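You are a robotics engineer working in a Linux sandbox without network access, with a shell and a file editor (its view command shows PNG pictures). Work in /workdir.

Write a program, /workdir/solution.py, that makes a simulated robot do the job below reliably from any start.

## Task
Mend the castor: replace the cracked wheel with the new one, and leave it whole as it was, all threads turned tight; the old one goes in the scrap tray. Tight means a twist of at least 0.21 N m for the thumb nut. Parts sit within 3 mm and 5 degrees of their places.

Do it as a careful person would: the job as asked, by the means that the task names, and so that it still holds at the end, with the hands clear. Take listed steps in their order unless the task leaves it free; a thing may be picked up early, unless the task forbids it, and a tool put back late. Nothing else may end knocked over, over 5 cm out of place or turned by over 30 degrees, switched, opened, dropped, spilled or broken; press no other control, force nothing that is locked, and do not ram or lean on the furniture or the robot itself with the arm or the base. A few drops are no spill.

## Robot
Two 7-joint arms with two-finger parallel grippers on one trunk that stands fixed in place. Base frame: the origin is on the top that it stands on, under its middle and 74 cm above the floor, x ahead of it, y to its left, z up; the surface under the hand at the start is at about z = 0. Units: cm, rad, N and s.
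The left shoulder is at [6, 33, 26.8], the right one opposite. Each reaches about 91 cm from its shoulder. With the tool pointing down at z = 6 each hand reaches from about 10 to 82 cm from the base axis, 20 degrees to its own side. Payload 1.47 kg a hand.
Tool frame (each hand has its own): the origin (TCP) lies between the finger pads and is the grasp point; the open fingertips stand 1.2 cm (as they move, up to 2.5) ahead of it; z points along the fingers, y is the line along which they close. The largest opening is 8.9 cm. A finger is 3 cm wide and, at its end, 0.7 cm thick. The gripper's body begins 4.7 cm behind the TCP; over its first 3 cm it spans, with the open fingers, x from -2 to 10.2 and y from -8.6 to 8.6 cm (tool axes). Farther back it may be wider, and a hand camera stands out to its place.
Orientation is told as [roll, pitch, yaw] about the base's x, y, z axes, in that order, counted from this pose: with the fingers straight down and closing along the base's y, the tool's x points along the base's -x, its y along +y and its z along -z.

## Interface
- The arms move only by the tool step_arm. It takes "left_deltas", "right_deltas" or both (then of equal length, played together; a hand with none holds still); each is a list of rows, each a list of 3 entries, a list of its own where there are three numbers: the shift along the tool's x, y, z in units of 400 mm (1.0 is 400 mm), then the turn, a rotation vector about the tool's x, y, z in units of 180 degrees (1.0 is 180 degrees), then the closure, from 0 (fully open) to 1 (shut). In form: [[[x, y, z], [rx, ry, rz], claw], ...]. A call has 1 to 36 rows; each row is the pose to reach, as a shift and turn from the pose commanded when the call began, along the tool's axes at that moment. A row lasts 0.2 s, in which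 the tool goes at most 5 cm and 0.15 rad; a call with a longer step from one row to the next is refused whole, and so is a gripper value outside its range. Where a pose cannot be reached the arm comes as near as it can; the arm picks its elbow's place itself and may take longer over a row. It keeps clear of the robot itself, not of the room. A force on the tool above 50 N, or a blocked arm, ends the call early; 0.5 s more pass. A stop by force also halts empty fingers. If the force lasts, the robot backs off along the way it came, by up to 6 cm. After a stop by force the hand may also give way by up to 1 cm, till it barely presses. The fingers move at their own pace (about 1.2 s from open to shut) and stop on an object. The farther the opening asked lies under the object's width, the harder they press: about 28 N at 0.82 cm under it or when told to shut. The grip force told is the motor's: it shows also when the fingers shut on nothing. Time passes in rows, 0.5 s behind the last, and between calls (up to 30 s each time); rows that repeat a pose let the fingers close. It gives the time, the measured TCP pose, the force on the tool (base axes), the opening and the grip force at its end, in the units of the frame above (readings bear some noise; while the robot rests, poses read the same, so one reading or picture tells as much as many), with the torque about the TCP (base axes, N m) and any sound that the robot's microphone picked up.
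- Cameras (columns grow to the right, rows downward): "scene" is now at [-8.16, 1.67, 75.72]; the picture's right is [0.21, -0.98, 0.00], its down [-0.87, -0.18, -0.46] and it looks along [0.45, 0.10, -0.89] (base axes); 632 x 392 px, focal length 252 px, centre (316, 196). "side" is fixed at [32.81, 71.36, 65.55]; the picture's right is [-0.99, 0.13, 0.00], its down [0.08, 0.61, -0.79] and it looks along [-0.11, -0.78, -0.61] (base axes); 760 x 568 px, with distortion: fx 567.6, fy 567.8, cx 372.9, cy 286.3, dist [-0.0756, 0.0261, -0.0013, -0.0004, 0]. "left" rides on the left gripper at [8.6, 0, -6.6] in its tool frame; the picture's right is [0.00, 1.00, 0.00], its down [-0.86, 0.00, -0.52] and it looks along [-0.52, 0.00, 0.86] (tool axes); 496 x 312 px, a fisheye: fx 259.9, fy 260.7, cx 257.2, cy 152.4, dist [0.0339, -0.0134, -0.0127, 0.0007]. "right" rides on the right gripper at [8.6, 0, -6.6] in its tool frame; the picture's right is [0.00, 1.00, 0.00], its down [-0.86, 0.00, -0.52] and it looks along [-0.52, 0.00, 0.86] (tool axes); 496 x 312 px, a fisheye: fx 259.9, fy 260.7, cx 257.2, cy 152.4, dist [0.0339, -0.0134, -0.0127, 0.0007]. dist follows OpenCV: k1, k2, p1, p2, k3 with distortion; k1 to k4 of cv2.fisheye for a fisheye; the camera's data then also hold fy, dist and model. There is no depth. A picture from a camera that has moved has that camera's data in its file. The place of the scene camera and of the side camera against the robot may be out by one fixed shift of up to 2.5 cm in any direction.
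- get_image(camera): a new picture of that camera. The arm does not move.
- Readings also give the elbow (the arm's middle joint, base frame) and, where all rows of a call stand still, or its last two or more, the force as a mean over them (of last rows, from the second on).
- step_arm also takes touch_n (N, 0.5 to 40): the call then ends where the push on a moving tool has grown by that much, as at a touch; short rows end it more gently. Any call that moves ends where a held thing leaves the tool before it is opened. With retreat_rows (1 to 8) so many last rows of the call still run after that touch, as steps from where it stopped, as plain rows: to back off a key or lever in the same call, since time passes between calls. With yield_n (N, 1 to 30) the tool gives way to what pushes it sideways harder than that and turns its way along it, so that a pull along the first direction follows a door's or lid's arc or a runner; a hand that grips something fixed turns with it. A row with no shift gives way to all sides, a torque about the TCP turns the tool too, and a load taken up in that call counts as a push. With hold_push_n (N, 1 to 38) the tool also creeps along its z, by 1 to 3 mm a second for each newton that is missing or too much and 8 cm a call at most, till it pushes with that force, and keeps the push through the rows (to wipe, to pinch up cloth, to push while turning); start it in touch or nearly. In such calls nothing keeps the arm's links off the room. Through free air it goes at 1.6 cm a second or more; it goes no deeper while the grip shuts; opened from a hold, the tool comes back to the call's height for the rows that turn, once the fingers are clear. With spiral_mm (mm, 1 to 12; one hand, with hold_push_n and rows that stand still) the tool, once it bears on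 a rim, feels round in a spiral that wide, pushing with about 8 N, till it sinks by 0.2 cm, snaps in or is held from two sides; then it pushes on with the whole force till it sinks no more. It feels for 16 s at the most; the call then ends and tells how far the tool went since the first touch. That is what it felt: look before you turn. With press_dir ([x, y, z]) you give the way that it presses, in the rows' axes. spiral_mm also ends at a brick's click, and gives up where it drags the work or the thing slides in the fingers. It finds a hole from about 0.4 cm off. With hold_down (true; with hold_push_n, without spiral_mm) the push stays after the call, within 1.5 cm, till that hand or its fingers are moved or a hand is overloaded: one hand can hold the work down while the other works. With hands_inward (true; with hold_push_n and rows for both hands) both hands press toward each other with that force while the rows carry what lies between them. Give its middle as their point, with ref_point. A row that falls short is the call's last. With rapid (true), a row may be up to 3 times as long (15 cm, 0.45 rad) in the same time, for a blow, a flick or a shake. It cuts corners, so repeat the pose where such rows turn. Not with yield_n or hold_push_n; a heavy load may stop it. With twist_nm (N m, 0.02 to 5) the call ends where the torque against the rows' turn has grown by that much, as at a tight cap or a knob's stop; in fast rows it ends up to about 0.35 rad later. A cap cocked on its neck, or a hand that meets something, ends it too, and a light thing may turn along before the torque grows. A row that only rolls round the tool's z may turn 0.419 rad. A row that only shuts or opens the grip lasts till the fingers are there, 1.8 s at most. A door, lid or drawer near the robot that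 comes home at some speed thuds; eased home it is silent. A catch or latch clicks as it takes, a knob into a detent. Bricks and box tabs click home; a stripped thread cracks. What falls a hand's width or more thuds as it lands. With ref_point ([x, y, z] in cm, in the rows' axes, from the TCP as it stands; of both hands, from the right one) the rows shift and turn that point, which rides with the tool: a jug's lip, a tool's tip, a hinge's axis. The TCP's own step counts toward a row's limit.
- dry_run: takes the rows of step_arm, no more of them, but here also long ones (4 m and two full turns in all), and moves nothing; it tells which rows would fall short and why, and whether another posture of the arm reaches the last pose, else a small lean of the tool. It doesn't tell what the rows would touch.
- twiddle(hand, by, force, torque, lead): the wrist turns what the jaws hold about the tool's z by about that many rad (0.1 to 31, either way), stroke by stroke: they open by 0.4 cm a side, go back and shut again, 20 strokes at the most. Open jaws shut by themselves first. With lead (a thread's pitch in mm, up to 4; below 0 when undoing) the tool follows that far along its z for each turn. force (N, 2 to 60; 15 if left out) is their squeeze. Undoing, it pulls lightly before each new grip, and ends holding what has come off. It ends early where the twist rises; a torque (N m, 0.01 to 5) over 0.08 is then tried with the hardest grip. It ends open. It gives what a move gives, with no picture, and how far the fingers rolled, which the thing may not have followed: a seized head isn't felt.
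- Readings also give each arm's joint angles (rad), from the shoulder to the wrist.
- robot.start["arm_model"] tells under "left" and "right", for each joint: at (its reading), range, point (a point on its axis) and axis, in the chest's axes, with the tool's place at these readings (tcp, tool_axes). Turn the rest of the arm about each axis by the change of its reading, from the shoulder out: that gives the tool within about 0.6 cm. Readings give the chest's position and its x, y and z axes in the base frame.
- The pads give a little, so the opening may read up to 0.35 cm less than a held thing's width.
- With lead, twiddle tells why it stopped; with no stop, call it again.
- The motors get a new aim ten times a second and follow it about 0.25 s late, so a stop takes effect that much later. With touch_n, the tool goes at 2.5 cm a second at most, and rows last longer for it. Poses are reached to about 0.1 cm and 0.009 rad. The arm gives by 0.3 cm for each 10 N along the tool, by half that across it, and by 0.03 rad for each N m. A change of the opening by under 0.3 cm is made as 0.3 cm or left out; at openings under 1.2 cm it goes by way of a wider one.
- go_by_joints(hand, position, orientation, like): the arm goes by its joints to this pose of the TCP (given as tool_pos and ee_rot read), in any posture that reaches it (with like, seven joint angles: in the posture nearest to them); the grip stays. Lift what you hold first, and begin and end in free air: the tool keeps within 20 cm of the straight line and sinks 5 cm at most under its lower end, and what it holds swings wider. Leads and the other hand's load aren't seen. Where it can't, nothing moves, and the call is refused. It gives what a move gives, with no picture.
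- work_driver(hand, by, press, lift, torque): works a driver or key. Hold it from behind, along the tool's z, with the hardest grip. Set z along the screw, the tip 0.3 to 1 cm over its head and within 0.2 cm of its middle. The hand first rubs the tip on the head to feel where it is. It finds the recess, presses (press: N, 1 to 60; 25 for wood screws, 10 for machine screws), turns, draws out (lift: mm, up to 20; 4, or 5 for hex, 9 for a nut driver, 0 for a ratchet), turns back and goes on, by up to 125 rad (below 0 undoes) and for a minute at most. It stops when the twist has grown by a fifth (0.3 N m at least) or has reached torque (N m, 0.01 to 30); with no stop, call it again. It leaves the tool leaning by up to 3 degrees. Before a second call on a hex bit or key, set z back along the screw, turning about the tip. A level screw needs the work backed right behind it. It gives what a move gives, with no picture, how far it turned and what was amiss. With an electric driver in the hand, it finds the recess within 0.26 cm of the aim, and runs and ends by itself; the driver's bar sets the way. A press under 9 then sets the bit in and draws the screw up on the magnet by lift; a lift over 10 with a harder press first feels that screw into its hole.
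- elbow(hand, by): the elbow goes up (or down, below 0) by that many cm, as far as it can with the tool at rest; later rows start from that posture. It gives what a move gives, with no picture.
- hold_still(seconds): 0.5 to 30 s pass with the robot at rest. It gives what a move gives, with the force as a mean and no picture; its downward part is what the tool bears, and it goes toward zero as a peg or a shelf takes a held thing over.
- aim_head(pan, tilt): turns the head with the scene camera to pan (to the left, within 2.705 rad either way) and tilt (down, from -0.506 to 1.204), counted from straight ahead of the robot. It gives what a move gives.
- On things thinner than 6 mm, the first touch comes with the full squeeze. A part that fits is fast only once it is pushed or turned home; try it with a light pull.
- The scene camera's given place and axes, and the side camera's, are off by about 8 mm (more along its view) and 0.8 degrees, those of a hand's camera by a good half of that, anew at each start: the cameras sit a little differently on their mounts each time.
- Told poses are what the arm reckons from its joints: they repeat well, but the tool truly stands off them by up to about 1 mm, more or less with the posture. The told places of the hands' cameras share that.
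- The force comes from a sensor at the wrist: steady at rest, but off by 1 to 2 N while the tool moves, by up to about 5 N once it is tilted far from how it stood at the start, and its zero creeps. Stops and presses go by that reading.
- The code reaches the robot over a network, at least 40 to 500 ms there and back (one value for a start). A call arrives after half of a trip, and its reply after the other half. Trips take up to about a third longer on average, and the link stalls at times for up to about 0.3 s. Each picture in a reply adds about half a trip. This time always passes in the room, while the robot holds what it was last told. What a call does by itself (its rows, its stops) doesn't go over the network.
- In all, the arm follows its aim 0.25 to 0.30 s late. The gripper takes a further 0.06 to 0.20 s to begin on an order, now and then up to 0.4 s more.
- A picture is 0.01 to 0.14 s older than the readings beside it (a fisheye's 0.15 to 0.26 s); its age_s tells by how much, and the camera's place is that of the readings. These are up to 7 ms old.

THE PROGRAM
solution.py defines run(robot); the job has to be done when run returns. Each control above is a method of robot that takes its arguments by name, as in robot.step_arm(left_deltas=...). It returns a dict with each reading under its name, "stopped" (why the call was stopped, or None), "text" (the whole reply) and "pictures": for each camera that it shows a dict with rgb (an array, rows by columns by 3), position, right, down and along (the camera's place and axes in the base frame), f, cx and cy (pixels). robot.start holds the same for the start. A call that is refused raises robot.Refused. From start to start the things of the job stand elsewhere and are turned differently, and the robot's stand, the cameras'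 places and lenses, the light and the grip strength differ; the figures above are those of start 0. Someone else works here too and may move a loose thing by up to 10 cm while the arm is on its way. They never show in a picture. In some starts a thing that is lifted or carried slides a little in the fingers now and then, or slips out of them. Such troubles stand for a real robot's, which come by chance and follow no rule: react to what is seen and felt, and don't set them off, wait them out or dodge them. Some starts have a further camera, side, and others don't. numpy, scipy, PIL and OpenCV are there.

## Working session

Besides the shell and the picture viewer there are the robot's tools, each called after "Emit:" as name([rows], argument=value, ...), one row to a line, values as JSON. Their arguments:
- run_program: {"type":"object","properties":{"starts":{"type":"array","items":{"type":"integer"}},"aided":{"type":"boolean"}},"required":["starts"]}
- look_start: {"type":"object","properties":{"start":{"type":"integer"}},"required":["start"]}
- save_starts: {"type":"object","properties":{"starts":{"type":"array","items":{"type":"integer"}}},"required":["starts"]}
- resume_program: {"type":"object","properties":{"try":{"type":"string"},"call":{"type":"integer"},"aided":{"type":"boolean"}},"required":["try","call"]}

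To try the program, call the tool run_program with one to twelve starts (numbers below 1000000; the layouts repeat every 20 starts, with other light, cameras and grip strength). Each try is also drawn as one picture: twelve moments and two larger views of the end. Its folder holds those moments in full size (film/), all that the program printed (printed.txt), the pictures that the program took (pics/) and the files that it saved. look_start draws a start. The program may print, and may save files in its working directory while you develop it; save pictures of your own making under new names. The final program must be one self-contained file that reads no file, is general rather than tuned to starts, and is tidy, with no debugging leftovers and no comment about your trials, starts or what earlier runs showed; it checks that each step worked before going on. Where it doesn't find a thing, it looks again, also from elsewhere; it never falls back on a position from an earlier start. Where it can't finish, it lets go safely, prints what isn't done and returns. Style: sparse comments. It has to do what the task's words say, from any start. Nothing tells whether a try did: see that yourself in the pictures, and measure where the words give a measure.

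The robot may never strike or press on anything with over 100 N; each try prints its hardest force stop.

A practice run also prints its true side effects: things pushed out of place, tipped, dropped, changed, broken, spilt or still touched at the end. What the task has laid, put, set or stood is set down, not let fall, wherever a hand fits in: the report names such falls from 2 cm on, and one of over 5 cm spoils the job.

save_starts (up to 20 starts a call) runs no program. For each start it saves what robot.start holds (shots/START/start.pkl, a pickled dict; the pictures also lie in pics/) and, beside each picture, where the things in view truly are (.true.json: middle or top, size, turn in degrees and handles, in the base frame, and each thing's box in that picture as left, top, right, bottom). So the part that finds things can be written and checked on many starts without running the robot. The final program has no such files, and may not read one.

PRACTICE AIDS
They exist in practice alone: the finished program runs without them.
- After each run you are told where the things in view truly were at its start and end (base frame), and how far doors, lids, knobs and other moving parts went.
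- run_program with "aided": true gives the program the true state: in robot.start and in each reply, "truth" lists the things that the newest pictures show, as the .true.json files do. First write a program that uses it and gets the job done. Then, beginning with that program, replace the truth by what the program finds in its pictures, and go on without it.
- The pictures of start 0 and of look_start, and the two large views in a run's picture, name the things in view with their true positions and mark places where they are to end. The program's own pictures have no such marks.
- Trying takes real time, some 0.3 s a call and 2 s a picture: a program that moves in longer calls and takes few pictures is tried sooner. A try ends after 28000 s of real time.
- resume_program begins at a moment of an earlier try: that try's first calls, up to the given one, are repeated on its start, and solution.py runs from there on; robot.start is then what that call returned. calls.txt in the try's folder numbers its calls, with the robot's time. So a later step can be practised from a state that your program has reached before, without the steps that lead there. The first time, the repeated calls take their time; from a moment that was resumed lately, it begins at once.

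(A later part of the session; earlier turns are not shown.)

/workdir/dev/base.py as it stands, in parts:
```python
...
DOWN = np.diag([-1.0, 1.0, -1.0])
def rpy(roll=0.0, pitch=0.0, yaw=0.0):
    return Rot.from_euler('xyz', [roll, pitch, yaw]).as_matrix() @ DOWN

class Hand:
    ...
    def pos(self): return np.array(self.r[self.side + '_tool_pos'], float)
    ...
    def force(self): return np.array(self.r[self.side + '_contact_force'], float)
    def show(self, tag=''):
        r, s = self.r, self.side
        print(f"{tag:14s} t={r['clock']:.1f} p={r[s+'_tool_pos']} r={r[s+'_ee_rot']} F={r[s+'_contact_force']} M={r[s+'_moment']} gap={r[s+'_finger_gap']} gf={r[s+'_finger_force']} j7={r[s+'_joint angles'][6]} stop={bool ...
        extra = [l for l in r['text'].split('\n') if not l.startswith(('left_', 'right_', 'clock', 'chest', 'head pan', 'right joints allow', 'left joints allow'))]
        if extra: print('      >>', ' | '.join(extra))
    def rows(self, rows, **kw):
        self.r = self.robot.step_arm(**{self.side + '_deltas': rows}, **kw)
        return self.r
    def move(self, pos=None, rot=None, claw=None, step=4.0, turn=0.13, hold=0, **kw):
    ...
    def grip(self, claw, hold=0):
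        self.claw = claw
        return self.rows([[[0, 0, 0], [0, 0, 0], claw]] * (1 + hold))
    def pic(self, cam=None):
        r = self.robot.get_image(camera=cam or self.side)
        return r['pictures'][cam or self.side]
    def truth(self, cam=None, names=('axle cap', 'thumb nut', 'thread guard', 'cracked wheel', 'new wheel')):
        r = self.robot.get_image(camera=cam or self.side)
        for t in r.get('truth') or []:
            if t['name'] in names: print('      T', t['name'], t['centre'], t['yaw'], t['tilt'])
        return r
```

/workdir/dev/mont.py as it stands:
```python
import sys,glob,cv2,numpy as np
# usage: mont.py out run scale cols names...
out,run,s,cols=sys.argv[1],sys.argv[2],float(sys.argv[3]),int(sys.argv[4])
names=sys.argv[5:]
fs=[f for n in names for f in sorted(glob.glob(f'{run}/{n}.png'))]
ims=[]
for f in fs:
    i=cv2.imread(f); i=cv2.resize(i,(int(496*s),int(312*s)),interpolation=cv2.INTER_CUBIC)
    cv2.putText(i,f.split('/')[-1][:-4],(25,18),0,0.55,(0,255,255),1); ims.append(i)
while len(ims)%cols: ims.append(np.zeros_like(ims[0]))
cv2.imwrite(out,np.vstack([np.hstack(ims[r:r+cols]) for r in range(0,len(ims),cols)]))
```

View /workdir/runs/004_start0/film.png

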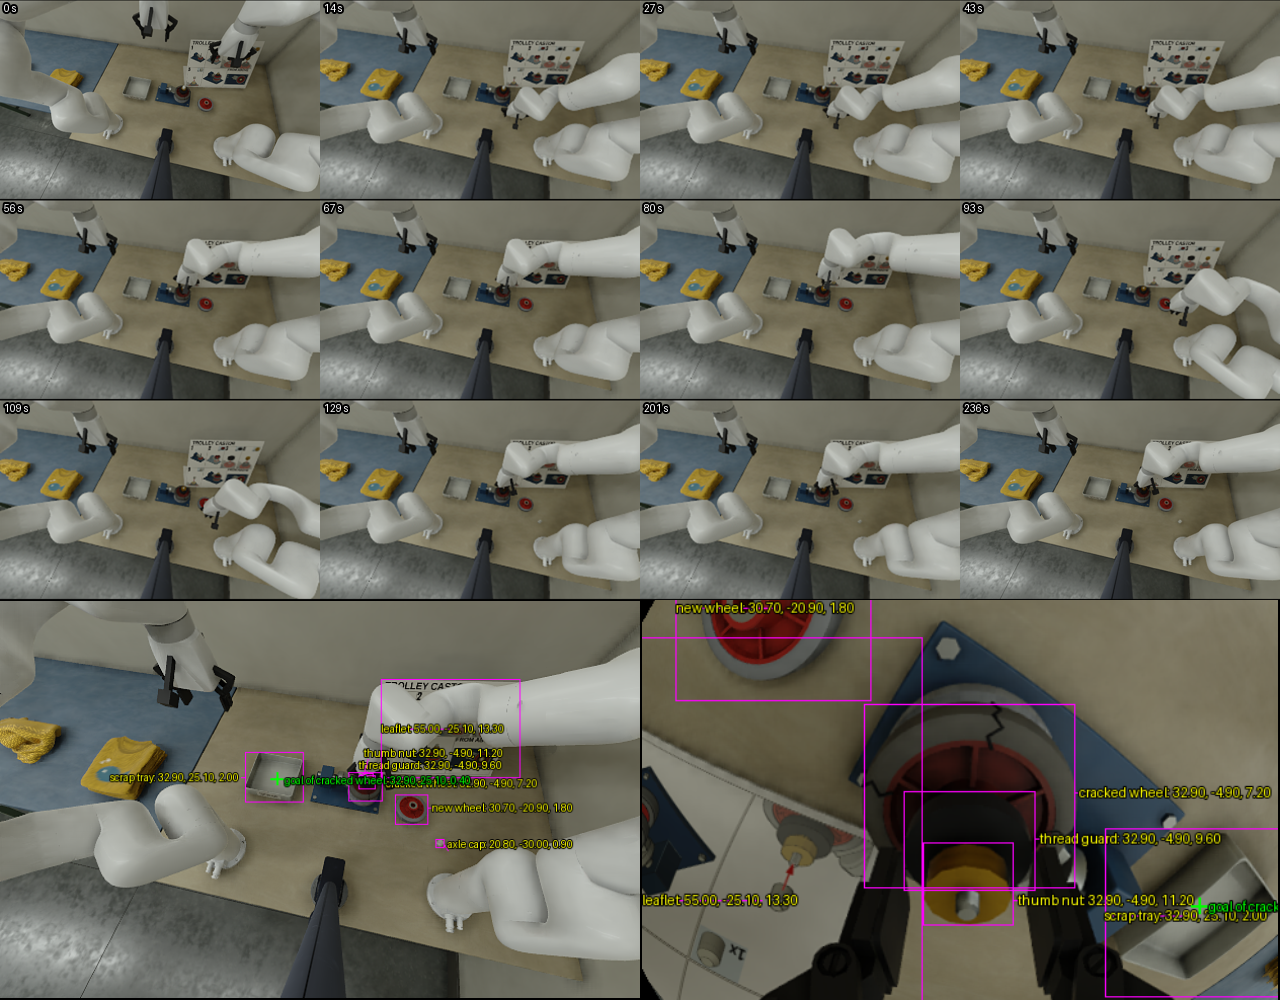

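```bash
cd /workdir; cat > dev/cam.py <<'EOF'
import numpy as np, cv2, json, pickle
def axes(p): return np.array([p['right'],p['down'],p['along']],float)
def project(p,P):
    q=(np.asarray(P,float)-np.array(p['position']))@axes(p).T
    fy=p.get('fy',p['f']); m=p.get('model')
    x,y,z=q[...,0],q[...,1],q[...,2]
    if m=='fisheye':
        r=np.hypot(x,y)+1e-12; t=np.arctan2(r,z); k=p['dist']
        td=t*(1+k[0]*t**2+k[1]*t**4+k[2]*t**6+k[3]*t**8)
        a,b=x/r*td,y/r*td
    else:
        a,b=x/z,y/z
        if m=='radial':
            k=p['dist']; r2=a*a+b*b; s=1+k[0]*r2+k[1]*r2**2+k[4]*r2**3
            a,b=a*s+2*k[2]*a*b+k[3]*(r2+2*a*a), b*s+k[2]*(r2+2*b*b)+2*k[3]*a*b
    return np.stack([p['cx']+p['f']*a,p['cy']+fy*b],-1),z
def top(p,z=0,xr=(-20,90),yr=(-80,70),s=5):
    xs=np.arange(xr[1],xr[0],-1/s); ys=np.arange(yr[1],yr[0],-1/s)
    X,Y=np.meshgrid(xs,ys,indexing='ij')
    uv,d=project(p,np.stack([X,Y,np.full_like(X,z)],-1))
    uv[d<0]=-1
    return cv2.remap(p['rgb'],uv[...,0].astype('f4'),uv[...,1].astype('f4'),cv2.INTER_LINEAR)
def load(f):
    p=json.load(open(f+'.json')); p['rgb']=cv2.imread(f+'.png')[...,::-1].copy(); return p
EOF
python3 -c "
import sys; sys.path.insert(0,'dev')
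from cam import *
ims=[]
for s in (0,13,4,14,7,19):
    p=load(f'shots/{s}/pics/000_scene')
    t=top(p,s=4)[...,::-1].copy()
    for y in range(-80,70,10):
        cv2.line(t,((70-y)*4,0),((70-y)*4,440),(0,255,255),1); cv2.putText(t,str(y),((70-y)*4,435),0,0.4,(0,255,0))
    for x in range(-20,90,10):
        cv2.line(t,(0,(90-x)*4),(12,(90-x)*4),(0,255,255),1); cv2.putText(t,str(x),(12,(90-x)*4),0,0.4,(0,255,0))
    cv2.putText(t,f'start {s}',(60,20),0,0.6,(0,0,255),2)
    ims.append(t)
cv2.imwrite('/tmp/a.png',np.vstack([np.hstack(ims[:3]),np.hstack(ims[3:])]))
for s in range(20):
    d=pickle.load(open(f'shots/{s}/start.pkl','rb'))
    print(s,d['right_tool_pos'],d['right_joint angles'],d['right_elbow'],'|',d['left_joint angles'],d['left_elbow'])
"
```

```text
0 [34.54, -18.36, 34.77] [1.072, -0.6, -0.422, 2.182, -0.234, 1.52, -2.414] [1.9, -45.11, 53.69] | [0.888, -0.333, -0.237, 1.864, -0.077, 1.602, -2.48] [3.89, 37.5, 56.19]
1 [34.87, -17.76, 35.93] [1.091, -0.574, -0.428, 2.131, -0.227, 1.543, -2.41] [2.4, -44.59, 54.0] | [1.143, -0.443, -0.435, 1.89, -0.183, 1.655, -2.412] [4.61, 41.39, 55.3]
2 [35.35, -16.84, 35.56] [1.105, -0.543, -0.435, 2.121, -0.222, 1.525, -2.405] [2.98, -43.92, 54.29] | [1.162, -0.443, -0.456, 1.979, -0.19, 1.566, -2.393] [4.8, 41.62, 55.3]
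3 [34.55, -18.43, 39.23] [1.11, -0.574, -0.426, 2.032, -0.227, 1.641, -2.412] [2.69, -44.61, 53.99] | [0.904, -0.36, -0.257, 1.892, -0.089, 1.597, -2.48] [3.62, 38.19, 56.0]
4 [46.15, -3.13, 33.94] [0.482, 0.075, 0.166, 1.634, -0.014, 1.431, -2.492] [12.1, -28.82, 55.61] | [1.162, -0.723, -0.442, 2.04, -0.293, 1.766, -2.377] [1.83, 48.39, 51.91]
5 [36.28, -14.61, 38.79] [1.08, -0.438, -0.394, 1.965, -0.164, 1.587, -2.426] [4.0, -41.0, 55.39] | [0.923, -0.342, -0.265, 2.094, -0.091, 1.379, -2.454] [4.01, 37.89, 56.09]
6 [38.04, -9.29, 32.1] [0.845, -0.279, -0.18, 2.056, -0.052, 1.36, -2.459] [4.7, -35.9, 56.4] | [1.534, -0.668, -0.775, 1.829, -0.463, 1.799, -2.374] [9.1, 48.29, 52.1]
7 [39.17, -0.48, 39.08] [0.689, -0.024, 0.086, 1.602, 0.0, 1.564, -2.37] [9.2, -29.78, 56.21] | [1.452, -0.857, -0.695, 1.979, -0.527, 1.848, -2.347] [7.01, 52.8, 49.0]
8 [33.15, -20.85, 38.4] [1.108, -0.674, -0.431, 2.108, -0.265, 1.658, -2.403] [1.49, -47.0, 52.69] | [0.862, -0.304, -0.202, 2.0, -0.061, 1.438, -2.464] [4.31, 36.61, 56.31]
9 [34.52, -18.55, 40.18] [1.115, -0.569, -0.426, 2.0, -0.225, 1.667, -2.412] [2.79, -44.49, 54.1] | [0.649, -0.253, 0.002, 2.026, 0.0, 1.368, -2.492] [4.19, 34.31, 56.5]
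10 [38.37, -7.83, 36.54] [0.737, -0.225, -0.065, 1.883, -0.014, 1.482, -2.468] [5.2, -34.19, 56.51] | [1.157, -0.759, -0.431, 2.046, -0.3, 1.798, -2.377] [1.3, 49.21, 51.3]
11 [37.93, -26.52, 35.99] [1.293, -0.768, -0.695, 2.108, -0.463, 1.66, -2.433] [4.5, -50.69, 50.7] | [0.595, -0.169, 0.098, 2.039, 0.014, 1.272, -2.452] [5.91, 32.5, 56.6]
12 [34.83, -17.88, 41.77] [1.134, -0.531, -0.431, 1.927, -0.216, 1.702, -2.412] [3.49, -43.6, 54.51] | [0.81, -0.213, -0.126, 1.826, -0.026, 1.529, -2.454] [5.71, 34.29, 56.51]
13 [33.86, -19.76, 39.23] [1.114, -0.621, -0.431, 2.056, -0.248, 1.662, -2.409] [2.2, -45.79, 53.41] | [0.923, -0.408, -0.288, 2.089, -0.113, 1.447, -2.464] [2.89, 39.48, 55.69]
14 [38.05, -9.21, 37.25] [0.82, -0.262, -0.154, 1.895, -0.04, 1.504, -2.466] [4.78, -35.41, 56.4] | [1.463, -0.826, -0.707, 1.953, -0.517, 1.84, -2.353] [7.41, 52.11, 49.61]
15 [34.77, -18.06, 39.11] [1.114, -0.562, -0.429, 2.028, -0.222, 1.634, -2.409] [2.89, -44.31, 54.12] | [0.92, -0.391, -0.274, 1.984, -0.103, 1.534, -2.473] [3.19, 38.99, 55.8]
16 [36.39, -14.45, 32.2] [1.002, -0.452, -0.361, 2.175, -0.157, 1.396, -2.44] [3.0, -41.1, 55.31] | [0.815, -0.419, -0.211, 2.166, -0.087, 1.388, -2.505] [1.8, 38.99, 55.69]
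17 [37.07, -12.56, 38.53] [0.981, -0.36, -0.311, 1.929, -0.108, 1.557, -2.45] [4.21, -38.61, 55.99] | [1.197, -0.593, -0.501, 2.15, -0.272, 1.527, -2.36] [3.8, 45.6, 53.7]
18 [37.56, -26.99, 32.64] [1.26, -0.808, -0.71, 2.224, -0.49, 1.587, -2.428] [3.62, -51.6, 49.9] | [0.393, 0.089, 0.267, 1.581, -0.023, 1.473, -2.48] [12.51, 28.8, 55.49]
19 [31.74, 4.27, 40.94] [0.885, -0.049, 0.079, 1.574, 0.003, 1.616, -2.178] [8.11, -29.79, 56.3] | [-0.887, -0.719, 0.363, 2.248, 0.237, 1.58, 2.536] [-2.39, 19.69, 52.11]
```

View /tmp/a.png

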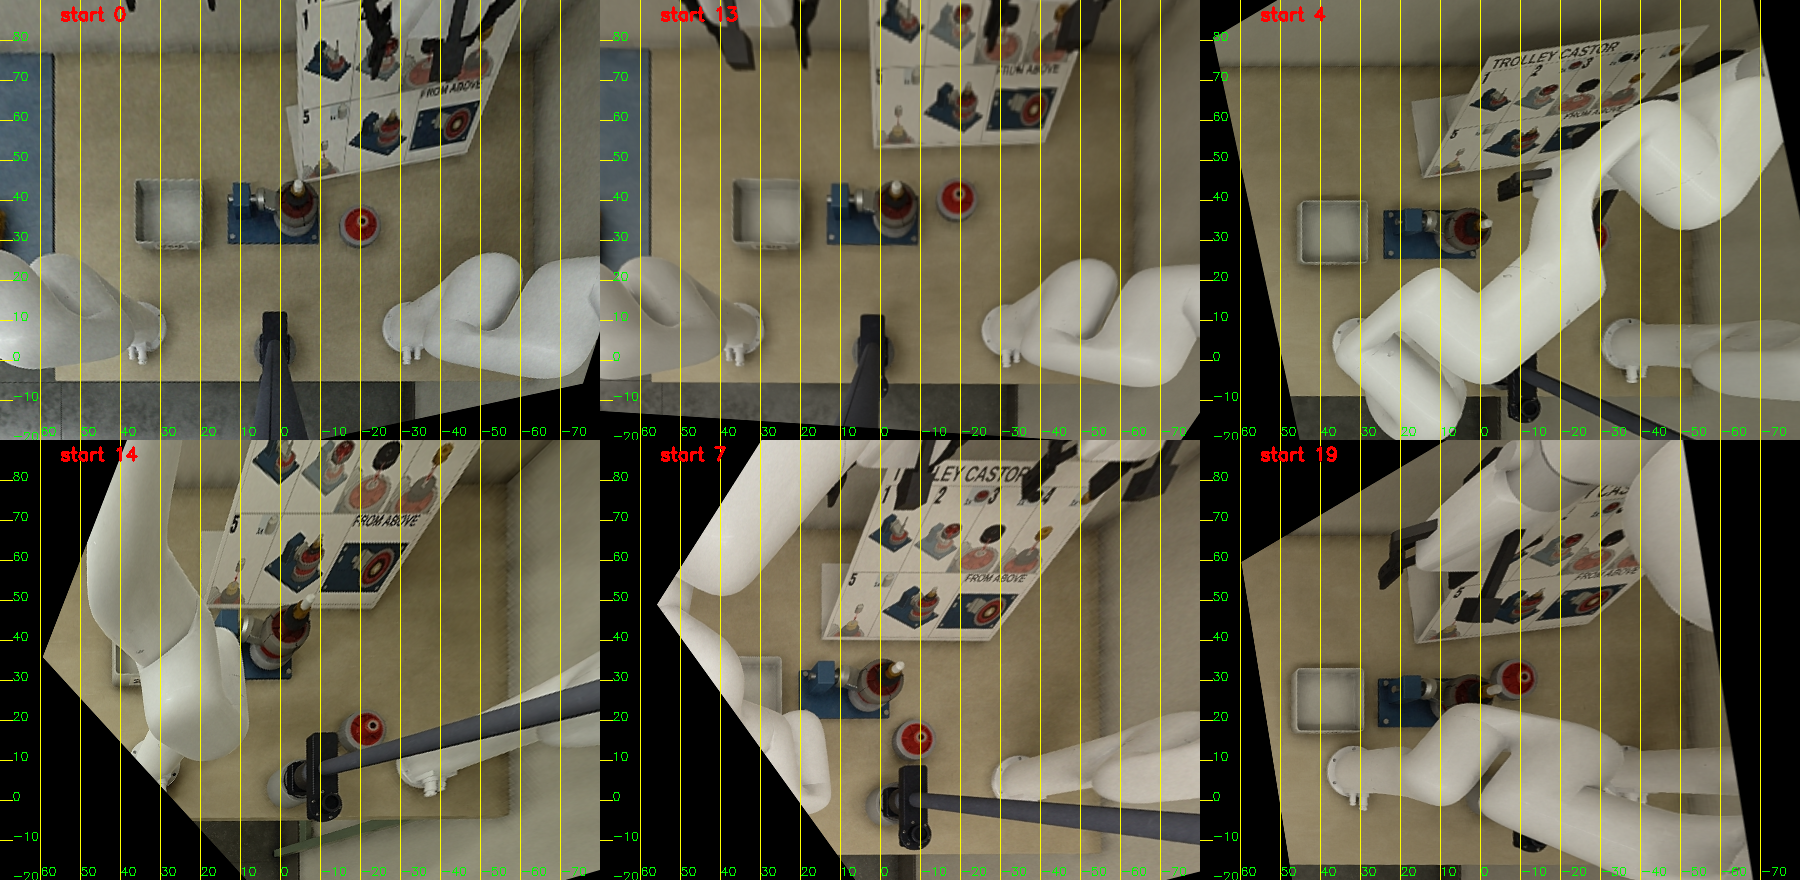

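```bash
cd /workdir; cat >> dev/base.py <<'EOF'

def fk(model, q, chest=np.array([0, 0, 26.8])):
    M, t, pts = np.eye(3), np.zeros(3), []
    for p, a, q0, qi in zip(model['point'], model['axis'], model['at'], q):
        p, a = np.array(p), np.array(a) / np.linalg.norm(a)
        pts.append(M @ p + t + chest)
        S = Rot.from_rotvec(a * (qi - q0)).as_matrix()
        t = t + M @ (p - S @ p); M = M @ S
    return M @ np.array(model['tcp']) + t + chest, M @ np.array(model['tool_axes']).T, np.array(pts)

def angles(R):
    return [float(a) for a in Rot.from_matrix(R @ DOWN).as_euler('xyz')]
EOF
python3 -c "
import sys; sys.path.insert(0,'dev')
from base import *
np.set_printoptions(precision=2,suppress=True)
d=pickle.load(open('shots/0/start.pkl','rb')); m=d['arm_model']['right']
p,R,pts=fk(m,[0.867, -0.789, -0.562, 2.74, -0.759, 0.716, -2.473]); print(p,angles(R),pts[3])
for q in ([0,0,0,0,0,0,0],[0,-0.3,0,1.2,0,1.0,-3],[0,-0.3,0,1.0,0,1.3,-2.4],[0.2,-0.2,0,0.9,0,1.0,-2.4],[0.2,-0.3,0,0.9,0,2.0,-2.4],[0.2,-0.3,0,0.8,0,2.64,-2.4],[0.2,-0.35,0,1.0,0,2.49,-2.4]):
    p,R,pts=fk(m,q); print(q,p,np.array(angles(R)),pts[3],pts[5])
m=d['arm_model']['left']
print(m['range'])
for q in ([0,0,0,0,0,0,0],[0.5,0,0,1.57,0,1.57,0],[0.5,0,0,1.57,0,1.57,-2.64]):
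    p,R,pts=fk(m,q); print(q,p,np.array(angles(R)),pts[3],pts[5])
"
```

```text
[ 42.06 -23.    24.06] [0.0025573903528945535, -0.5004866357654585, 0.17046607669017672] [ -3.3  -48.28  50.6 ]
[0, 0, 0, 0, 0, 0, 0] [ -4.11 -33.   115.04] [-3.14  0.   -0.  ] [ 11.25 -33.    56.1 ] [  3.49 -33.01  90.36]
[0, -0.3, 0, 1.2, 0, 1.0, -3] [ 50.18 -33.    82.92] [ 0.39 -1.21 -0.41] [  2.36 -33.    56.34] [ 24.37 -33.    83.71]
[0, -0.3, 0, 1.0, 0, 1.3, -2.4] [ 44.1  -33.    84.17] [ 0.98 -0.73 -1.14] [  2.36 -33.    56.34] [ 18.49 -33.    87.54]
[0.2, -0.2, 0, 0.9, 0, 1.0, -2.4] [ 46.1  -24.87  92.11] [ 1.38 -0.82 -1.23] [  5.34 -33.14  56.56] [ 21.15 -29.93  87.76]
[0.2, -0.3, 0, 0.9, 0, 2.0, -2.4] [ 33.96 -27.33  71.76] [ 0.39 -0.39 -0.62] [  2.43 -33.73  56.34] [ 15.11 -31.16  89.  ]
[0.2, -0.3, 0, 0.8, 0, 2.64, -2.4] [ 19.33 -30.3   65.45] [ 0.   -0.   -0.54] [  2.43 -33.73  56.34] [ 11.85 -31.82  90.12]
[0.2, -0.35, 0, 1.0, 0, 2.49, -2.4] [ 22.73 -29.61  63.42] [ 0.   -0.   -0.54] [  0.99 -34.02  56.13] [ 15.25 -31.13  88.09]
[[-3.05433, 3.05433], [-2.02458, 2.05949], [-3.05433, 3.05433], [-0.05236, 3.15905], [-3.05433, 3.05433], [-1.65806, 3.10669], [-3.05433, 3.05433]]
[0, 0, 0, 0, 0, 0, 0] [ -4.1   32.99 115.04] [3.14 0.   0.  ] [11.25 33.   56.11] [ 3.5  33.   90.36]
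[0.5, 0, 0, 1.57, 0, 1.57, 0] [47.36 10.39 39.21] [0.   0.   2.64] [10.61 30.49 56.11] [40.66 14.07 63.89]
[0.5, 0, 0, 1.57, 0, 1.57, -2.64] [47.36 10.41 39.21] [-0. -0.  0.] [10.61 30.49 56.11] [40.66 14.07 63.89]
```

```bash
cd /workdir; cat > dev/ex4.py <<'EOF'

def tip(gap): return np.interp(gap, [0, 1.8, 3.07, 4.41, 5.8, 7.08, 8.87], [2.44, 2.53, 2.49, 2.36, 2.13, 1.85, 1.23])

def run(robot):
    L = Hand(robot, 'left', robot.start)
    q = [0.2, -0.35, 0, 1.0, 0, 2.49, -2.4]
    p, Rm, _ = fk(robot.start['arm_model']['right'], q)
    r = robot.go_by_joints(hand='right', position=list(p), orientation=angles(Rm), like=q)
    Hand(robot, 'right', r).show('parked'); print(r['right_joint angles'])
    Y = rpy(0, 0, np.pi / 2)
    A = np.array([32.9, -4.9, 0])
    L.move(A + [0, 0, 30], Y, claw=0.5); L.show('over'); print(L.r['left_joint angles']); L.pic()
    L.move(A + [0, 0, 19], Y); L.pic()
    L.move(A + [0, 0, 14.65], Y, step=1); L.show('at cap'); L.pic()
    L.grip(1.0); L.show('grip')
    L.move(A + [0, 0, 18], Y, step=0.2); L.show('pulled'); L.pic()
    S = np.array([50, 30, 0])
    L.move(S + [0, 0, 18], Y); L.move(S + [0, 0, 3.4], Y); L.pic()
    L.move(S + [0, 0, 2], Y, step=0.1, touch_n=2); L.show('cap down'); print(L.r['left_joint angles'])
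    assert L.pos[2] < 3
    L.grip(0.55); L.pic()
    L.move(S + [0, 0, 8], Y); L.truth(names=('axle cap',))
    L.move(S + [0, 0, 19], Y, claw=0.45)
    L.move(A + [0, 0, 19], Y); L.pic()
    L.move(A + [0, 0, 12.9], Y, step=1); L.show('at nut'); L.pic()
    L.r = robot.twiddle(hand='left', by=-31, force=30, lead=-1.0); L.show('twiddle')
    L.truth(names=('thumb nut',))
EOF
cat dev/base.py dev/ex4.py > solution.py
```

```text
(no output)
```

Emit:
run_program(starts=[0], aided=true)

```text
start 0: the program ran to its end; ended at 99 s after 25 calls; force stops 0; side effects: none; picture: runs/005_start0/film.png
truly, at the start (base frame, cm): new wheel middle [30.7, -20.9, 1.8], turned 149.0 degrees; thread guard middle [32.9, -4.9, 9.6], turned -90.0 degrees; thumb nut middle [32.9, -4.9, 10.9], turned -90.0 degrees; axle cap middle [32.9, -4.9, 12.8], turned -90.0 degrees; cracked wheel middle [32.9, -4.9, 7.2], turned -90.0 degrees; castor scrap top [32.9, 25.1, 0.4], turned -90.0 degrees; leaflet middle [55.0, -25.1, 13.3], turned -80.0 degrees; scrap tray middle [32.9, 25.1, 2.0], turned -90.0 degrees
truly, at the end (base frame, cm): new wheel middle [30.7, -20.9, 1.8], turned 149.0 degrees; thread guard middle [32.9, -4.9, 9.6], turned -90.0 degrees; thumb nut middle [32.9, -4.9, 11.1], turned -102.0 degrees; axle cap middle [50.0, 30.0, 0.9], turned -90.0 degrees; cracked wheel middle [32.9, -4.9, 7.2], turned -90.0 degrees; castor scrap top [32.9, 25.1, 0.4], turned -90.0 degrees; leaflet middle [55.0, -25.1, 13.3], turned -80.0 degrees; scrap tray middle [32.9, 25.1, 2.0], turned -90.0 degrees
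parked         t=2.2 p=[22.71, -29.61, 63.39] r=[0.002, -0.002, -0.54] F=[-0.1, -0.5, 0.6] M=[0.08, 0.0, 0.0] gap=8.87 gf=0.1 j7=-2.403 stop=False
[0.199, -0.353, 0.0, 1.005, 0.0, 2.489, -2.403]
over           t=5.6 p=[32.93, -4.91, 29.99] r=[0.0, -0.002, 1.573] F=[0.0, 0.2, 0.2] M=[-0.03, 0.0, 0.01] gap=4.41 gf=0.1 j7=-0.62 stop=False
[0.846, -0.047, 0.103, 1.887, 0.003, 1.304, -0.62]
at cap         t=9.4 p=[32.85, -4.89, 14.66] r=[0.0, 0.006, 1.57] F=[-0.1, 0.0, 0.2] M=[0.0, -0.02, 0.01] gap=4.41 gf=0.0 j7=-0.611 stop=False
grip           t=11.5 p=[32.89, -4.9, 14.7] r=[0.0, 0.006, 1.57] F=[0.3, 0.2, 0.4] M=[0.0, 0.02, 0.01] gap=1.8 gf=27.9 j7=-0.613 stop=False
pulled         t=15.7 p=[32.88, -4.94, 17.97] r=[-0.003, 0.003, 1.571] F=[0.1, 0.1, 0.1] M=[-0.01, 0.02, 0.0] gap=1.8 gf=28.1 j7=-0.613 stop=False
      >> heard: pop
cap down       t=23.9 p=[50.05, 29.99, 2.8] r=[0.003, 0.0, 1.571] F=[-0.1, 0.1, 0.5] M=[-0.03, 0.0, -0.01] gap=1.8 gf=28.0 j7=-1.648 stop=True
      >> stopped in row 9 (left hand): the force on the tool changed by as much as was asked; the commanded pose now lies on the row's line, as far along as the tool got
[0.426, 0.295, -0.344, 2.349, 0.199, 0.525, -1.648]
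      T axle cap [50.0, 30.0, 0.9] -90.0 0
at nut         t=34.9 p=[32.93, -4.83, 12.88] r=[0.002, 0.002, 1.567] F=[0.1, 0.1, 0.3] M=[-0.02, 0.0, 0.01] gap=4.93 gf=0.1 j7=-0.607 stop=False
twiddle        t=98.2 p=[32.87, -4.94, 13.12] r=[0.012, 0.002, -1.389] F=[0.0, 0.1, 0.1] M=[-0.01, -0.02, 0.0] gap=4.52 gf=0.2 j7=2.744 stop=False
      >> fingers rolled: -12.758 | strokes: 6
      T thumb nut [32.9, -4.9, 11.1] -102.0 0
```

```bash
cd /workdir; cat runs/005_start0/printed.txt | cut -c1-300
```

```text
parked         t=2.2 p=[22.71, -29.61, 63.39] r=[0.002, -0.002, -0.54] F=[-0.1, -0.5, 0.6] M=[0.08, 0.0, 0.0] gap=8.87 gf=0.1 j7=-2.403 stop=False
[0.199, -0.353, 0.0, 1.005, 0.0, 2.489, -2.403]
over           t=5.6 p=[32.93, -4.91, 29.99] r=[0.0, -0.002, 1.573] F=[0.0, 0.2, 0.2] M=[-0.03, 0.0, 0.01] gap=4.41 gf=0.1 j7=-0.62 stop=False
[0.846, -0.047, 0.103, 1.887, 0.003, 1.304, -0.62]
at cap         t=9.4 p=[32.85, -4.89, 14.66] r=[0.0, 0.006, 1.57] F=[-0.1, 0.0, 0.2] M=[0.0, -0.02, 0.01] gap=4.41 gf=0.0 j7=-0.611 stop=False
grip           t=11.5 p=[32.89, -4.9, 14.7] r=[0.0, 0.006, 1.57] F=[0.3, 0.2, 0.4] M=[0.0, 0.02, 0.01] gap=1.8 gf=27.9 j7=-0.613 stop=False
pulled         t=15.7 p=[32.88, -4.94, 17.97] r=[-0.003, 0.003, 1.571] F=[0.1, 0.1, 0.1] M=[-0.01, 0.02, 0.0] gap=1.8 gf=28.1 j7=-0.613 stop=False
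      >> heard: pop
cap down       t=23.9 p=[50.05, 29.99, 2.8] r=[0.003, 0.0, 1.571] F=[-0.1, 0.1, 0.5] M=[-0.03, 0.0, -0.01] gap=1.8 gf=28.0 j7=-1.648 stop=True
      >> stopped in row 9 (left hand): the force on the tool changed by as much as was asked; the commanded pose now lies on the row's line, as far along as the tool got
[0.426, 0.295, -0.344, 2.349, 0.199, 0.525, -1.648]
      T axle cap [50.0, 30.0, 0.9] -90.0 0
at nut         t=34.9 p=[32.93, -4.83, 12.88] r=[0.002, 0.002, 1.567] F=[0.1, 0.1, 0.3] M=[-0.02, 0.0, 0.01] gap=4.93 gf=0.1 j7=-0.607 stop=False
twiddle        t=98.2 p=[32.87, -4.94, 13.12] r=[0.012, 0.002, -1.389] F=[0.0, 0.1, 0.1] M=[-0.01, -0.02, 0.0] gap=4.52 gf=0.2 j7=2.744 stop=False
      >> fingers rolled: -12.758 | strokes: 6
      T thumb nut [32.9, -4.9, 11.1] -102.0 0
```

```bash
cd /workdir; cat > dev/ex5.py <<'EOF'

def run(robot):
    L = Hand(robot, 'left', robot.start)
    A = np.array([32.9, -4.9, 0])
    def j7(): return L.r['left_joint angles'][6]
    def roll(a, claw, dz=0.0):
        n = int(np.ceil(abs(a) / 0.41))
        return [[[0, 0, dz * k / n / 40], [0, 0, a * k / n / np.pi], claw] for k in range(1, n + 1)]
    try:
        print(robot.dry_run(left_deltas=roll(5.6, 0.55, 0.1))['text'][:300])
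    except robot.Refused as e: print('refused', e)
    OPEN = 0.55
    z = L.pos[2]
    for s in range(40):
        a = j7() + 2.85
        L.claw = OPEN
        L.rows(roll(a, OPEN))
        L.move([A[0], A[1], z], rpy(0, 0, L.r['left_ee_rot'][2]))
        L.claw = 1.0
        try:
            L.rows([[[0, 0, 0], [0, 0, 0], 1.0]] + roll(-5.7, 1.0, -0.09))
        except robot.Refused as e:
            print('refused', e)
            L.rows([[[0, 0, 0], [0, 0, 0], 1.0]] + roll(-5.7, 1.0))
        L.show(f'stroke {s}')
        L.rows([[[0, 0, -0.15 / 40], [0, 0, 0], 1.0]] * 3); L.show('  pull')
        if s % 4 == 0: L.truth(names=('thumb nut',))
        if L.force[2] > -1.5 and s > 3:
            L.rows([[[0, 0, -0.15 / 40], [0, 0, 0], 1.0]] * 3); L.show('  pull')
            if L.force[2] > -1.5: break
            L.rows([[[0, 0, 0.15 / 40], [0, 0, 0], 1.0]])
        L.rows([[[0, 0, 0.15 / 40], [0, 0, 0], 1.0], [[0, 0, 0.15 / 40], [0, 0, 0], OPEN]])
        z += 0.1
    L.truth(names=('thumb nut',))
    L.move(L.pos + [0, 0, 3], step=0.5); L.show('up')
    L.truth(names=('thumb nut',))
EOF
cat dev/base.py dev/ex5.py > solution.py
```

```text
(no output)
```

Emit:
resume_program(try="005_start0", call=25, aided=true)

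```text
start 0: the program ran to its end; ended at 163 s after 31 calls; force stops 0; side effects: castor nut is still touched; picture: runs/006_start0/film.png
truly, at the start (base frame, cm): new wheel middle [30.7, -20.9, 1.8], turned 149.0 degrees; thread guard middle [32.9, -4.9, 9.6], turned -90.0 degrees; thumb nut middle [32.9, -4.9, 10.9], turned -90.0 degrees; axle cap middle [32.9, -4.9, 12.8], turned -90.0 degrees; cracked wheel middle [32.9, -4.9, 7.2], turned -90.0 degrees; castor scrap top [32.9, 25.1, 0.4], turned -90.0 degrees; leaflet middle [55.0, -25.1, 13.3], turned -80.0 degrees; scrap tray middle [32.9, 25.1, 2.0], turned -90.0 degrees
truly, at the end (base frame, cm): new wheel middle [30.7, -20.9, 1.8], turned 149.0 degrees; thread guard middle [32.9, -4.9, 9.6], turned -90.0 degrees; thumb nut middle [32.8, -4.9, 14.9], turned 86.0 degrees; axle cap middle [50.0, 30.0, 0.9], turned -90.0 degrees; cracked wheel middle [32.9, -4.9, 7.2], turned -90.0 degrees; castor scrap top [32.9, 25.1, 0.4], turned -90.0 degrees; leaflet middle [55.0, -25.1, 13.3], turned -80.0 degrees; scrap tray middle [32.9, 25.1, 2.0], turned -90.0 degrees
every row is in reach
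stroke 0       t=107.7 p=[32.89, -4.96, 13.21] r=[0.0, 0.002, -1.279] F=[0.3, 0.1, 0.1] M=[-0.02, 0.03, -0.01] gap=2.75 gf=27.9 j7=2.843 stop=False
  pull         t=109.0 p=[32.89, -4.96, 13.21] r=[0.0, 0.002, -1.281] F=[1.3, -1.3, -5.3] M=[-0.05, -0.02, 0.02] gap=2.75 gf=27.4 j7=2.841 stop=False
      T thumb nut [32.9, -4.9, 11.2] -140.0 0
stroke 1       t=120.0 p=[32.92, -4.96, 13.28] r=[-0.002, -0.002, -1.269] F=[-1.2, -2.7, 0.1] M=[-0.02, 0.02, -0.03] gap=2.93 gf=27.9 j7=2.854 stop=False
  pull         t=121.3 p=[32.92, -4.96, 13.28] r=[-0.002, -0.001, -1.267] F=[-0.7, -3.6, -1.9] M=[-0.08, 0.04, 0.02] gap=2.93 gf=28.3 j7=2.854 stop=False
stroke 2       t=131.8 p=[32.91, -4.94, 13.46] r=[0.002, -0.002, -1.266] F=[0.5, 0.1, 0.5] M=[-0.03, -0.01, -0.02] gap=2.99 gf=28.1 j7=2.857 stop=False
  pull         t=133.2 p=[32.91, -4.94, 13.46] r=[0.002, -0.002, -1.266] F=[0.8, -0.4, -2.4] M=[-0.05, -0.03, 0.03] gap=2.99 gf=28.2 j7=2.855 stop=False
stroke 3       t=143.7 p=[32.86, -4.84, 13.47] r=[0.002, 0.002, -1.269] F=[0.6, 0.7, 0.1] M=[-0.06, -0.01, -0.03] gap=2.93 gf=28.5 j7=2.855 stop=False
  pull         t=145.1 p=[32.86, -4.84, 13.47] r=[0.002, 0.002, -1.267] F=[1.5, -1.3, -5.2] M=[-0.03, 0.0, -0.01] gap=2.93 gf=27.9 j7=2.857 stop=False
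stroke 4       t=156.2 p=[32.89, -4.91, 13.72] r=[0.002, 0.002, -1.274] F=[0.0, 0.2, -0.4] M=[-0.02, 0.0, 0.0] gap=2.81 gf=27.9 j7=2.847 stop=False
  pull         t=157.6 p=[32.89, -4.94, 13.8] r=[0.002, 0.002, -1.274] F=[0.1, 0.2, -0.5] M=[-0.04, 0.01, -0.01] gap=2.81 gf=28.0 j7=2.847 stop=False
      T thumb nut [32.9, -4.9, 11.9] 86.0 0
  pull         t=159.2 p=[32.89, -4.91, 13.99] r=[0.002, 0.002, -1.274] F=[0.0, 0.3, -0.5] M=[-0.03, 0.01, 0.0] gap=2.81 gf=27.9 j7=2.845 stop=False
      T thumb nut [32.9, -4.9, 12.0] 86.0 0
up             t=162.6 p=[32.85, -4.91, 16.84] r=[0.0, 0.002, -1.274] F=[0.0, 0.2, -0.5] M=[-0.03, 0.0, -0.01] gap=2.81 gf=27.7 j7=2.836 stop=False
      T thumb nut [32.8, -4.9, 14.9] 86.0 0
```

```bash
cd /workdir; cat runs/006_start0/printed.txt | cut -c1-200
```

```text
every row is in reach
stroke 0       t=107.7 p=[32.89, -4.96, 13.21] r=[0.0, 0.002, -1.279] F=[0.3, 0.1, 0.1] M=[-0.02, 0.03, -0.01] gap=2.75 gf=27.9 j7=2.843 stop=False
  pull         t=109.0 p=[32.89, -4.96, 13.21] r=[0.0, 0.002, -1.281] F=[1.3, -1.3, -5.3] M=[-0.05, -0.02, 0.02] gap=2.75 gf=27.4 j7=2.841 stop=False
      T thumb nut [32.9, -4.9, 11.2] -140.0 0
stroke 1       t=120.0 p=[32.92, -4.96, 13.28] r=[-0.002, -0.002, -1.269] F=[-1.2, -2.7, 0.1] M=[-0.02, 0.02, -0.03] gap=2.93 gf=27.9 j7=2.854 stop=False
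  pull         t=121.3 p=[32.92, -4.96, 13.28] r=[-0.002, -0.001, -1.267] F=[-0.7, -3.6, -1.9] M=[-0.08, 0.04, 0.02] gap=2.93 gf=28.3 j7=2.854 stop=False
stroke 2       t=131.8 p=[32.91, -4.94, 13.46] r=[0.002, -0.002, -1.266] F=[0.5, 0.1, 0.5] M=[-0.03, -0.01, -0.02] gap=2.99 gf=28.1 j7=2.857 stop=False
  pull         t=133.2 p=[32.91, -4.94, 13.46] r=[0.002, -0.002, -1.266] F=[0.8, -0.4, -2.4] M=[-0.05, -0.03, 0.03] gap=2.99 gf=28.2 j7=2.855 stop=False
stroke 3       t=143.7 p=[32.86, -4.84, 13.47] r=[0.002, 0.002, -1.269] F=[0.6, 0.7, 0.1] M=[-0.06, -0.01, -0.03] gap=2.93 gf=28.5 j7=2.855 stop=False
  pull         t=145.1 p=[32.86, -4.84, 13.47] r=[0.002, 0.002, -1.267] F=[1.5, -1.3, -5.2] M=[-0.03, 0.0, -0.01] gap=2.93 gf=27.9 j7=2.857 stop=False
stroke 4       t=156.2 p=[32.89, -4.91, 13.72] r=[0.002, 0.002, -1.274] F=[0.0, 0.2, -0.4] M=[-0.02, 0.0, 0.0] gap=2.81 gf=27.9 j7=2.847 stop=False
  pull         t=157.6 p=[32.89, -4.94, 13.8] r=[0.002, 0.002, -1.274] F=[0.1, 0.2, -0.5] M=[-0.04, 0.01, -0.01] gap=2.81 gf=28.0 j7=2.847 stop=False
      T thumb nut [32.9, -4.9, 11.9] 86.0 0
  pull         t=159.2 p=[32.89, -4.91, 13.99] r=[0.002, 0.002, -1.274] F=[0.0, 0.3, -0.5] M=[-0.03, 0.01, 0.0] gap=2.81 gf=27.9 j7=2.845 stop=False
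      T thumb nut [32.9, -4.9, 12.0] 86.0 0
up             t=162.6 p=[32.85, -4.91, 16.84] r=[0.0, 0.002, -1.274] F=[0.0, 0.2, -0.5] M=[-0.03, 0.0, -0.01] gap=2.81 gf=27.7 j7=2.836 stop=False
      T thumb nut [32.8, -4.9, 14.9] 86.0 0
```

```bash
cd /workdir; tail -1 runs/006_start0/calls.txt; cat > dev/ex6.py <<'EOF'

def run(robot):
    L = Hand(robot, 'left', robot.start)
    A = np.array([32.9, -4.9, 0]); Y = rpy(0, 0, np.pi / 2)
    def up(z): return np.array([0, 0, z])
    def roll(a, claw, dz=0.0):
        n = int(np.ceil(abs(a) / 0.41))
        return [[[0, 0, dz * k / n / 40], [0, 0, a * k / n / np.pi], claw] for k in range(1, n + 1)]
    def put(S, zc, claw, name, safe=19):
        L.move(S + up(safe), Y); L.move(S + up(zc + 0.8), Y); L.pic()
        L.move(S + up(zc - 0.8), Y, step=0.1, touch_n=2); L.show(name + ' down'); print(L.r['left_joint angles'], L.r['left_elbow'])
        assert L.pos[2] < zc + 0.5
        L.grip(claw)
        L.move(S + up(zc + 5), Y); L.truth(names=(name,))
        L.move(S + up(safe), Y)
    L.rows(roll(L.r['left_joint angles'][6] + 0.6, 1.0)); L.pic()
    put(np.array([50, 38, 0]), 2.7, 0.45, 'thumb nut')
    L.move(A + up(19), Y, claw=0.22); L.pic()
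    L.move(A + up(11.5), Y, step=1); L.show('at guard'); L.pic()
    L.grip(1.0); L.show('grip'); L.pic()
    L.move(A + up(17.5), Y, step=0.3); L.show('lifted'); L.truth(names=('thread guard',))
    put(np.array([50, 47, 0]), 2.4, 0.25, 'thread guard')
    L.move(A + up(19), Y, claw=0.42); L.pic()
    L.move(A + up(10.25), Y, step=1, touch_n=4); L.show('at wheel'); L.pic()
    L.grip(1.0); L.show('grip'); L.pic()
    L.move(A + up(20), Y, step=0.3); L.show('lifted'); L.truth(names=('cracked wheel',))
    put(np.array([32.9, 25.1, 0]), 5.25, 0.42, 'cracked wheel', 20)
    L.move(A + up(20), Y); L.pic()
    L.move(A + up(16), Y); L.pic()
    N = np.array([30.7, -20.9, 0])
    L.move(N + up(16), Y); L.pic()
    L.move(N + up(9), Y); L.pic()
    L.move(N + up(4.85), Y, step=1, touch_n=4); L.show('at new'); L.pic()
    L.grip(1.0); L.show('grip'); L.pic()
    L.move(N + up(20), Y); L.show('lifted'); L.truth(names=('new wheel',))
    L.move(A + up(20), Y); L.move(A + up(18.2), Y); L.show('over axle'); L.truth(names=('new wheel',))
    for z in (17, 16, 15, 14, 13, 12, 11, 10.4, 9.9):
        L.move(A + up(z), Y, step=0.2, touch_n=4); L.show(f'insert {z}')
        if L.r['stopped']: break
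    L.truth(names=('new wheel',))
EOF
cat dev/base.py dev/ex6.py > solution.py
```

```text
56 162.8 s get_image
```

Emit:
resume_program(try="006_start0", call=56, aided=true)

```text
start 0: the program crashed; ended at 228 s after 25 calls; force stops 0; side effects: castor guard is still touched; picture: runs/007_start0/film.png
truly, at the start (base frame, cm): new wheel middle [30.7, -20.9, 1.8], turned 149.0 degrees; thread guard middle [32.9, -4.9, 9.6], turned -90.0 degrees; thumb nut middle [32.9, -4.9, 10.9], turned -90.0 degrees; axle cap middle [32.9, -4.9, 12.8], turned -90.0 degrees; cracked wheel middle [32.9, -4.9, 7.2], turned -90.0 degrees; castor scrap top [32.9, 25.1, 0.4], turned -90.0 degrees; leaflet middle [55.0, -25.1, 13.3], turned -80.0 degrees; scrap tray middle [32.9, 25.1, 2.0], turned -90.0 degrees
truly, at the end (base frame, cm): new wheel middle [30.7, -20.9, 1.8], turned 149.0 degrees; thread guard middle [50.0, 47.0, 1.4], turned -90.0 degrees; thumb nut middle [49.9, 49.8, 0.8], turned 123.0 degrees; axle cap middle [50.0, 30.0, 0.9], turned -90.0 degrees; cracked wheel middle [32.9, -4.9, 7.2], turned -90.0 degrees; castor scrap top [32.9, 25.1, 0.4], turned -90.0 degrees; scrap tray middle [32.9, 25.1, 2.0], turned -90.0 degrees; folded yellow t-shirt middle [26.1, 75.6, 3.1], turned -89.0 degrees; folded yellow t-shirt middle [25.9, 76.3, 1.0], turned -91.0 degrees; folded yellow t-shirt middle [26.0, 76.1, 5.2], turned -90.0 degrees
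thumb nut down t=201.4 p=[50.08, 38.0, 2.46] r=[0.0, 0.0, 1.569] F=[-0.2, 0.1, 1.1] M=[-0.03, 0.06, 0.0] gap=0.0 gf=21.8 j7=-1.775 stop=True
      >> stopped in row 31 (left hand): the force on the tool changed by as much as was asked; the commanded pose now lies on the row's line, as far along as the tool got
[0.099, 0.297, -0.204, 2.344, 0.122, 0.51, -1.775] [19.51, 32.71, 53.3]
      T thumb nut [49.8, 49.8, 0.8] 123.0 180
at guard       t=212.7 p=[32.81, -4.88, 11.44] r=[0.0, 0.0, 1.569] F=[0.2, 0.5, 0.1] M=[-0.08, 0.03, 0.01] gap=6.93 gf=0.1 j7=-0.559 stop=False
grip           t=215.2 p=[32.85, -4.87, 11.5] r=[0.0, 0.0, 1.576] F=[0.3, 0.4, 0.3] M=[-0.05, 0.04, 0.0] gap=4.99 gf=27.5 j7=-0.552 stop=False
lifted         t=221.3 p=[32.8, -5.0, 17.38] r=[0.0, 0.0, 1.567] F=[0.0, 0.4, -0.3] M=[-0.06, 0.01, 0.01] gap=4.99 gf=27.7 j7=-0.6 stop=False
      T thread guard [32.8, -5.0, 15.5] -90.0 0
thread guard down t=228.4 p=[49.99, 46.96, 3.32] r=[0.002, -0.005, 1.573] F=[0.2, 0.2, 0.3] M=[-0.05, 0.04, 0.0] gap=4.99 gf=27.4 j7=-1.99 stop=True
      >> stopped in row 2 (left hand): the force on the tool changed by as much as was asked; the commanded pose now lies on the row's line, as far along as the tool got
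[-0.017, 0.325, -0.283, 2.274, 0.159, 0.56, -1.99] [20.09, 34.71, 53.0]
Traceback (most recent call last):
  File "solution.py", line 86, in run
    put(np.array([50, 47, 0]), 2.4, 0.25, 'thread guard')
    ~~~^^^^^^^^^^^^^^^^^^^^^^^^^^^^^^^^^^^^^^^^^^^^^^^^^^
  File "solution.py", line 76, in put
    assert L.pos[2] < zc + 0.5
           ^^^^^^^^^^^^^^^^^^^
AssertionError
```

```bash
cd /workdir; cat runs/007_start0/printed.txt | cut -c1-200; ls runs/007_start0/pics/*left.png
```

```text
thumb nut down t=201.4 p=[50.08, 38.0, 2.46] r=[0.0, 0.0, 1.569] F=[-0.2, 0.1, 1.1] M=[-0.03, 0.06, 0.0] gap=0.0 gf=21.8 j7=-1.775 stop=True
      >> stopped in row 31 (left hand): the force on the tool changed by as much as was asked; the commanded pose now lies on the row's line, as far along as the tool got
[0.099, 0.297, -0.204, 2.344, 0.122, 0.51, -1.775] [19.51, 32.71, 53.3]
      T thumb nut [49.8, 49.8, 0.8] 123.0 180
at guard       t=212.7 p=[32.81, -4.88, 11.44] r=[0.0, 0.0, 1.569] F=[0.2, 0.5, 0.1] M=[-0.08, 0.03, 0.01] gap=6.93 gf=0.1 j7=-0.559 stop=False
grip           t=215.2 p=[32.85, -4.87, 11.5] r=[0.0, 0.0, 1.576] F=[0.3, 0.4, 0.3] M=[-0.05, 0.04, 0.0] gap=4.99 gf=27.5 j7=-0.552 stop=False
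lifted         t=221.3 p=[32.8, -5.0, 17.38] r=[0.0, 0.0, 1.567] F=[0.0, 0.4, -0.3] M=[-0.06, 0.01, 0.01] gap=4.99 gf=27.7 j7=-0.6 stop=False
      T thread guard [32.8, -5.0, 15.5] -90.0 0
thread guard down t=228.4 p=[49.99, 46.96, 3.32] r=[0.002, -0.005, 1.573] F=[0.2, 0.2, 0.3] M=[-0.05, 0.04, 0.0] gap=4.99 gf=27.4 j7=-1.99 stop=True
      >> stopped in row 2 (left hand): the force on the tool changed by as much as was asked; the commanded pose now lies on the row's line, as far along as the tool got
[-0.017, 0.325, -0.283, 2.274, 0.159, 0.56, -1.99] [20.09, 34.71, 53.0]
Traceback (most recent call last):
  File "solution.py", line 86, in run
    put(np.array([50, 47, 0]), 2.4, 0.25, 'thread guard')
    ~~~^^^^^^^^^^^^^^^^^^^^^^^^^^^^^^^^^^^^^^^^^^^^^^^^^^
  File "solution.py", line 76, in put
    assert L.pos[2] < zc + 0.5
           ^^^^^^^^^^^^^^^^^^^
AssertionError
runs/007_start0/pics/072_left.png
runs/007_start0/pics/074_left.png
runs/007_start0/pics/078_left.png
runs/007_start0/pics/087_left.png
runs/007_start0/pics/091_left.png
runs/007_start0/pics/093_left.png
runs/007_start0/pics/095_left.png
runs/007_start0/pics/098_left.png
runs/007_start0/pics/101_left.png
```

```bash
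cd /workdir; tail -27 runs/007_start0/calls.txt | tr '\n' ';'; python3 dev/mont.py /tmp/a.png runs/007_start0/pics 1.3 3 '*_left'; python3 dev/mont.py /tmp/b.png runs/006_start0/pics 1.3 3 '*_left'
```

```text
55 162.6 s step_arm;56 162.8 s get_image;57 165.4 s step_arm;58 165.7 s get_image;59 169.3 s step_arm;60 170.2 s step_arm;61 170.4 s get_image;62 178.5 s step_arm;63 186.5 s step_arm;64 194.4 s step_arm;65 201.4 s step_arm;66 203.2 s step_arm;67 204.3 s step_arm;68 204.6 s get_image;69 206.0 s step_arm;70 210.0 s step_arm;71 210.2 s get_image;72 212.7 s step_arm;73 212.9 s get_image;74 215.2 s step_arm;75 215.4 s get_image;76 221.3 s step_arm;77 221.5 s get_image;78 225.3 s step_arm;79 226.9 s step_arm;80 227.1 s get_image;81 228.4 s step_arm;
```

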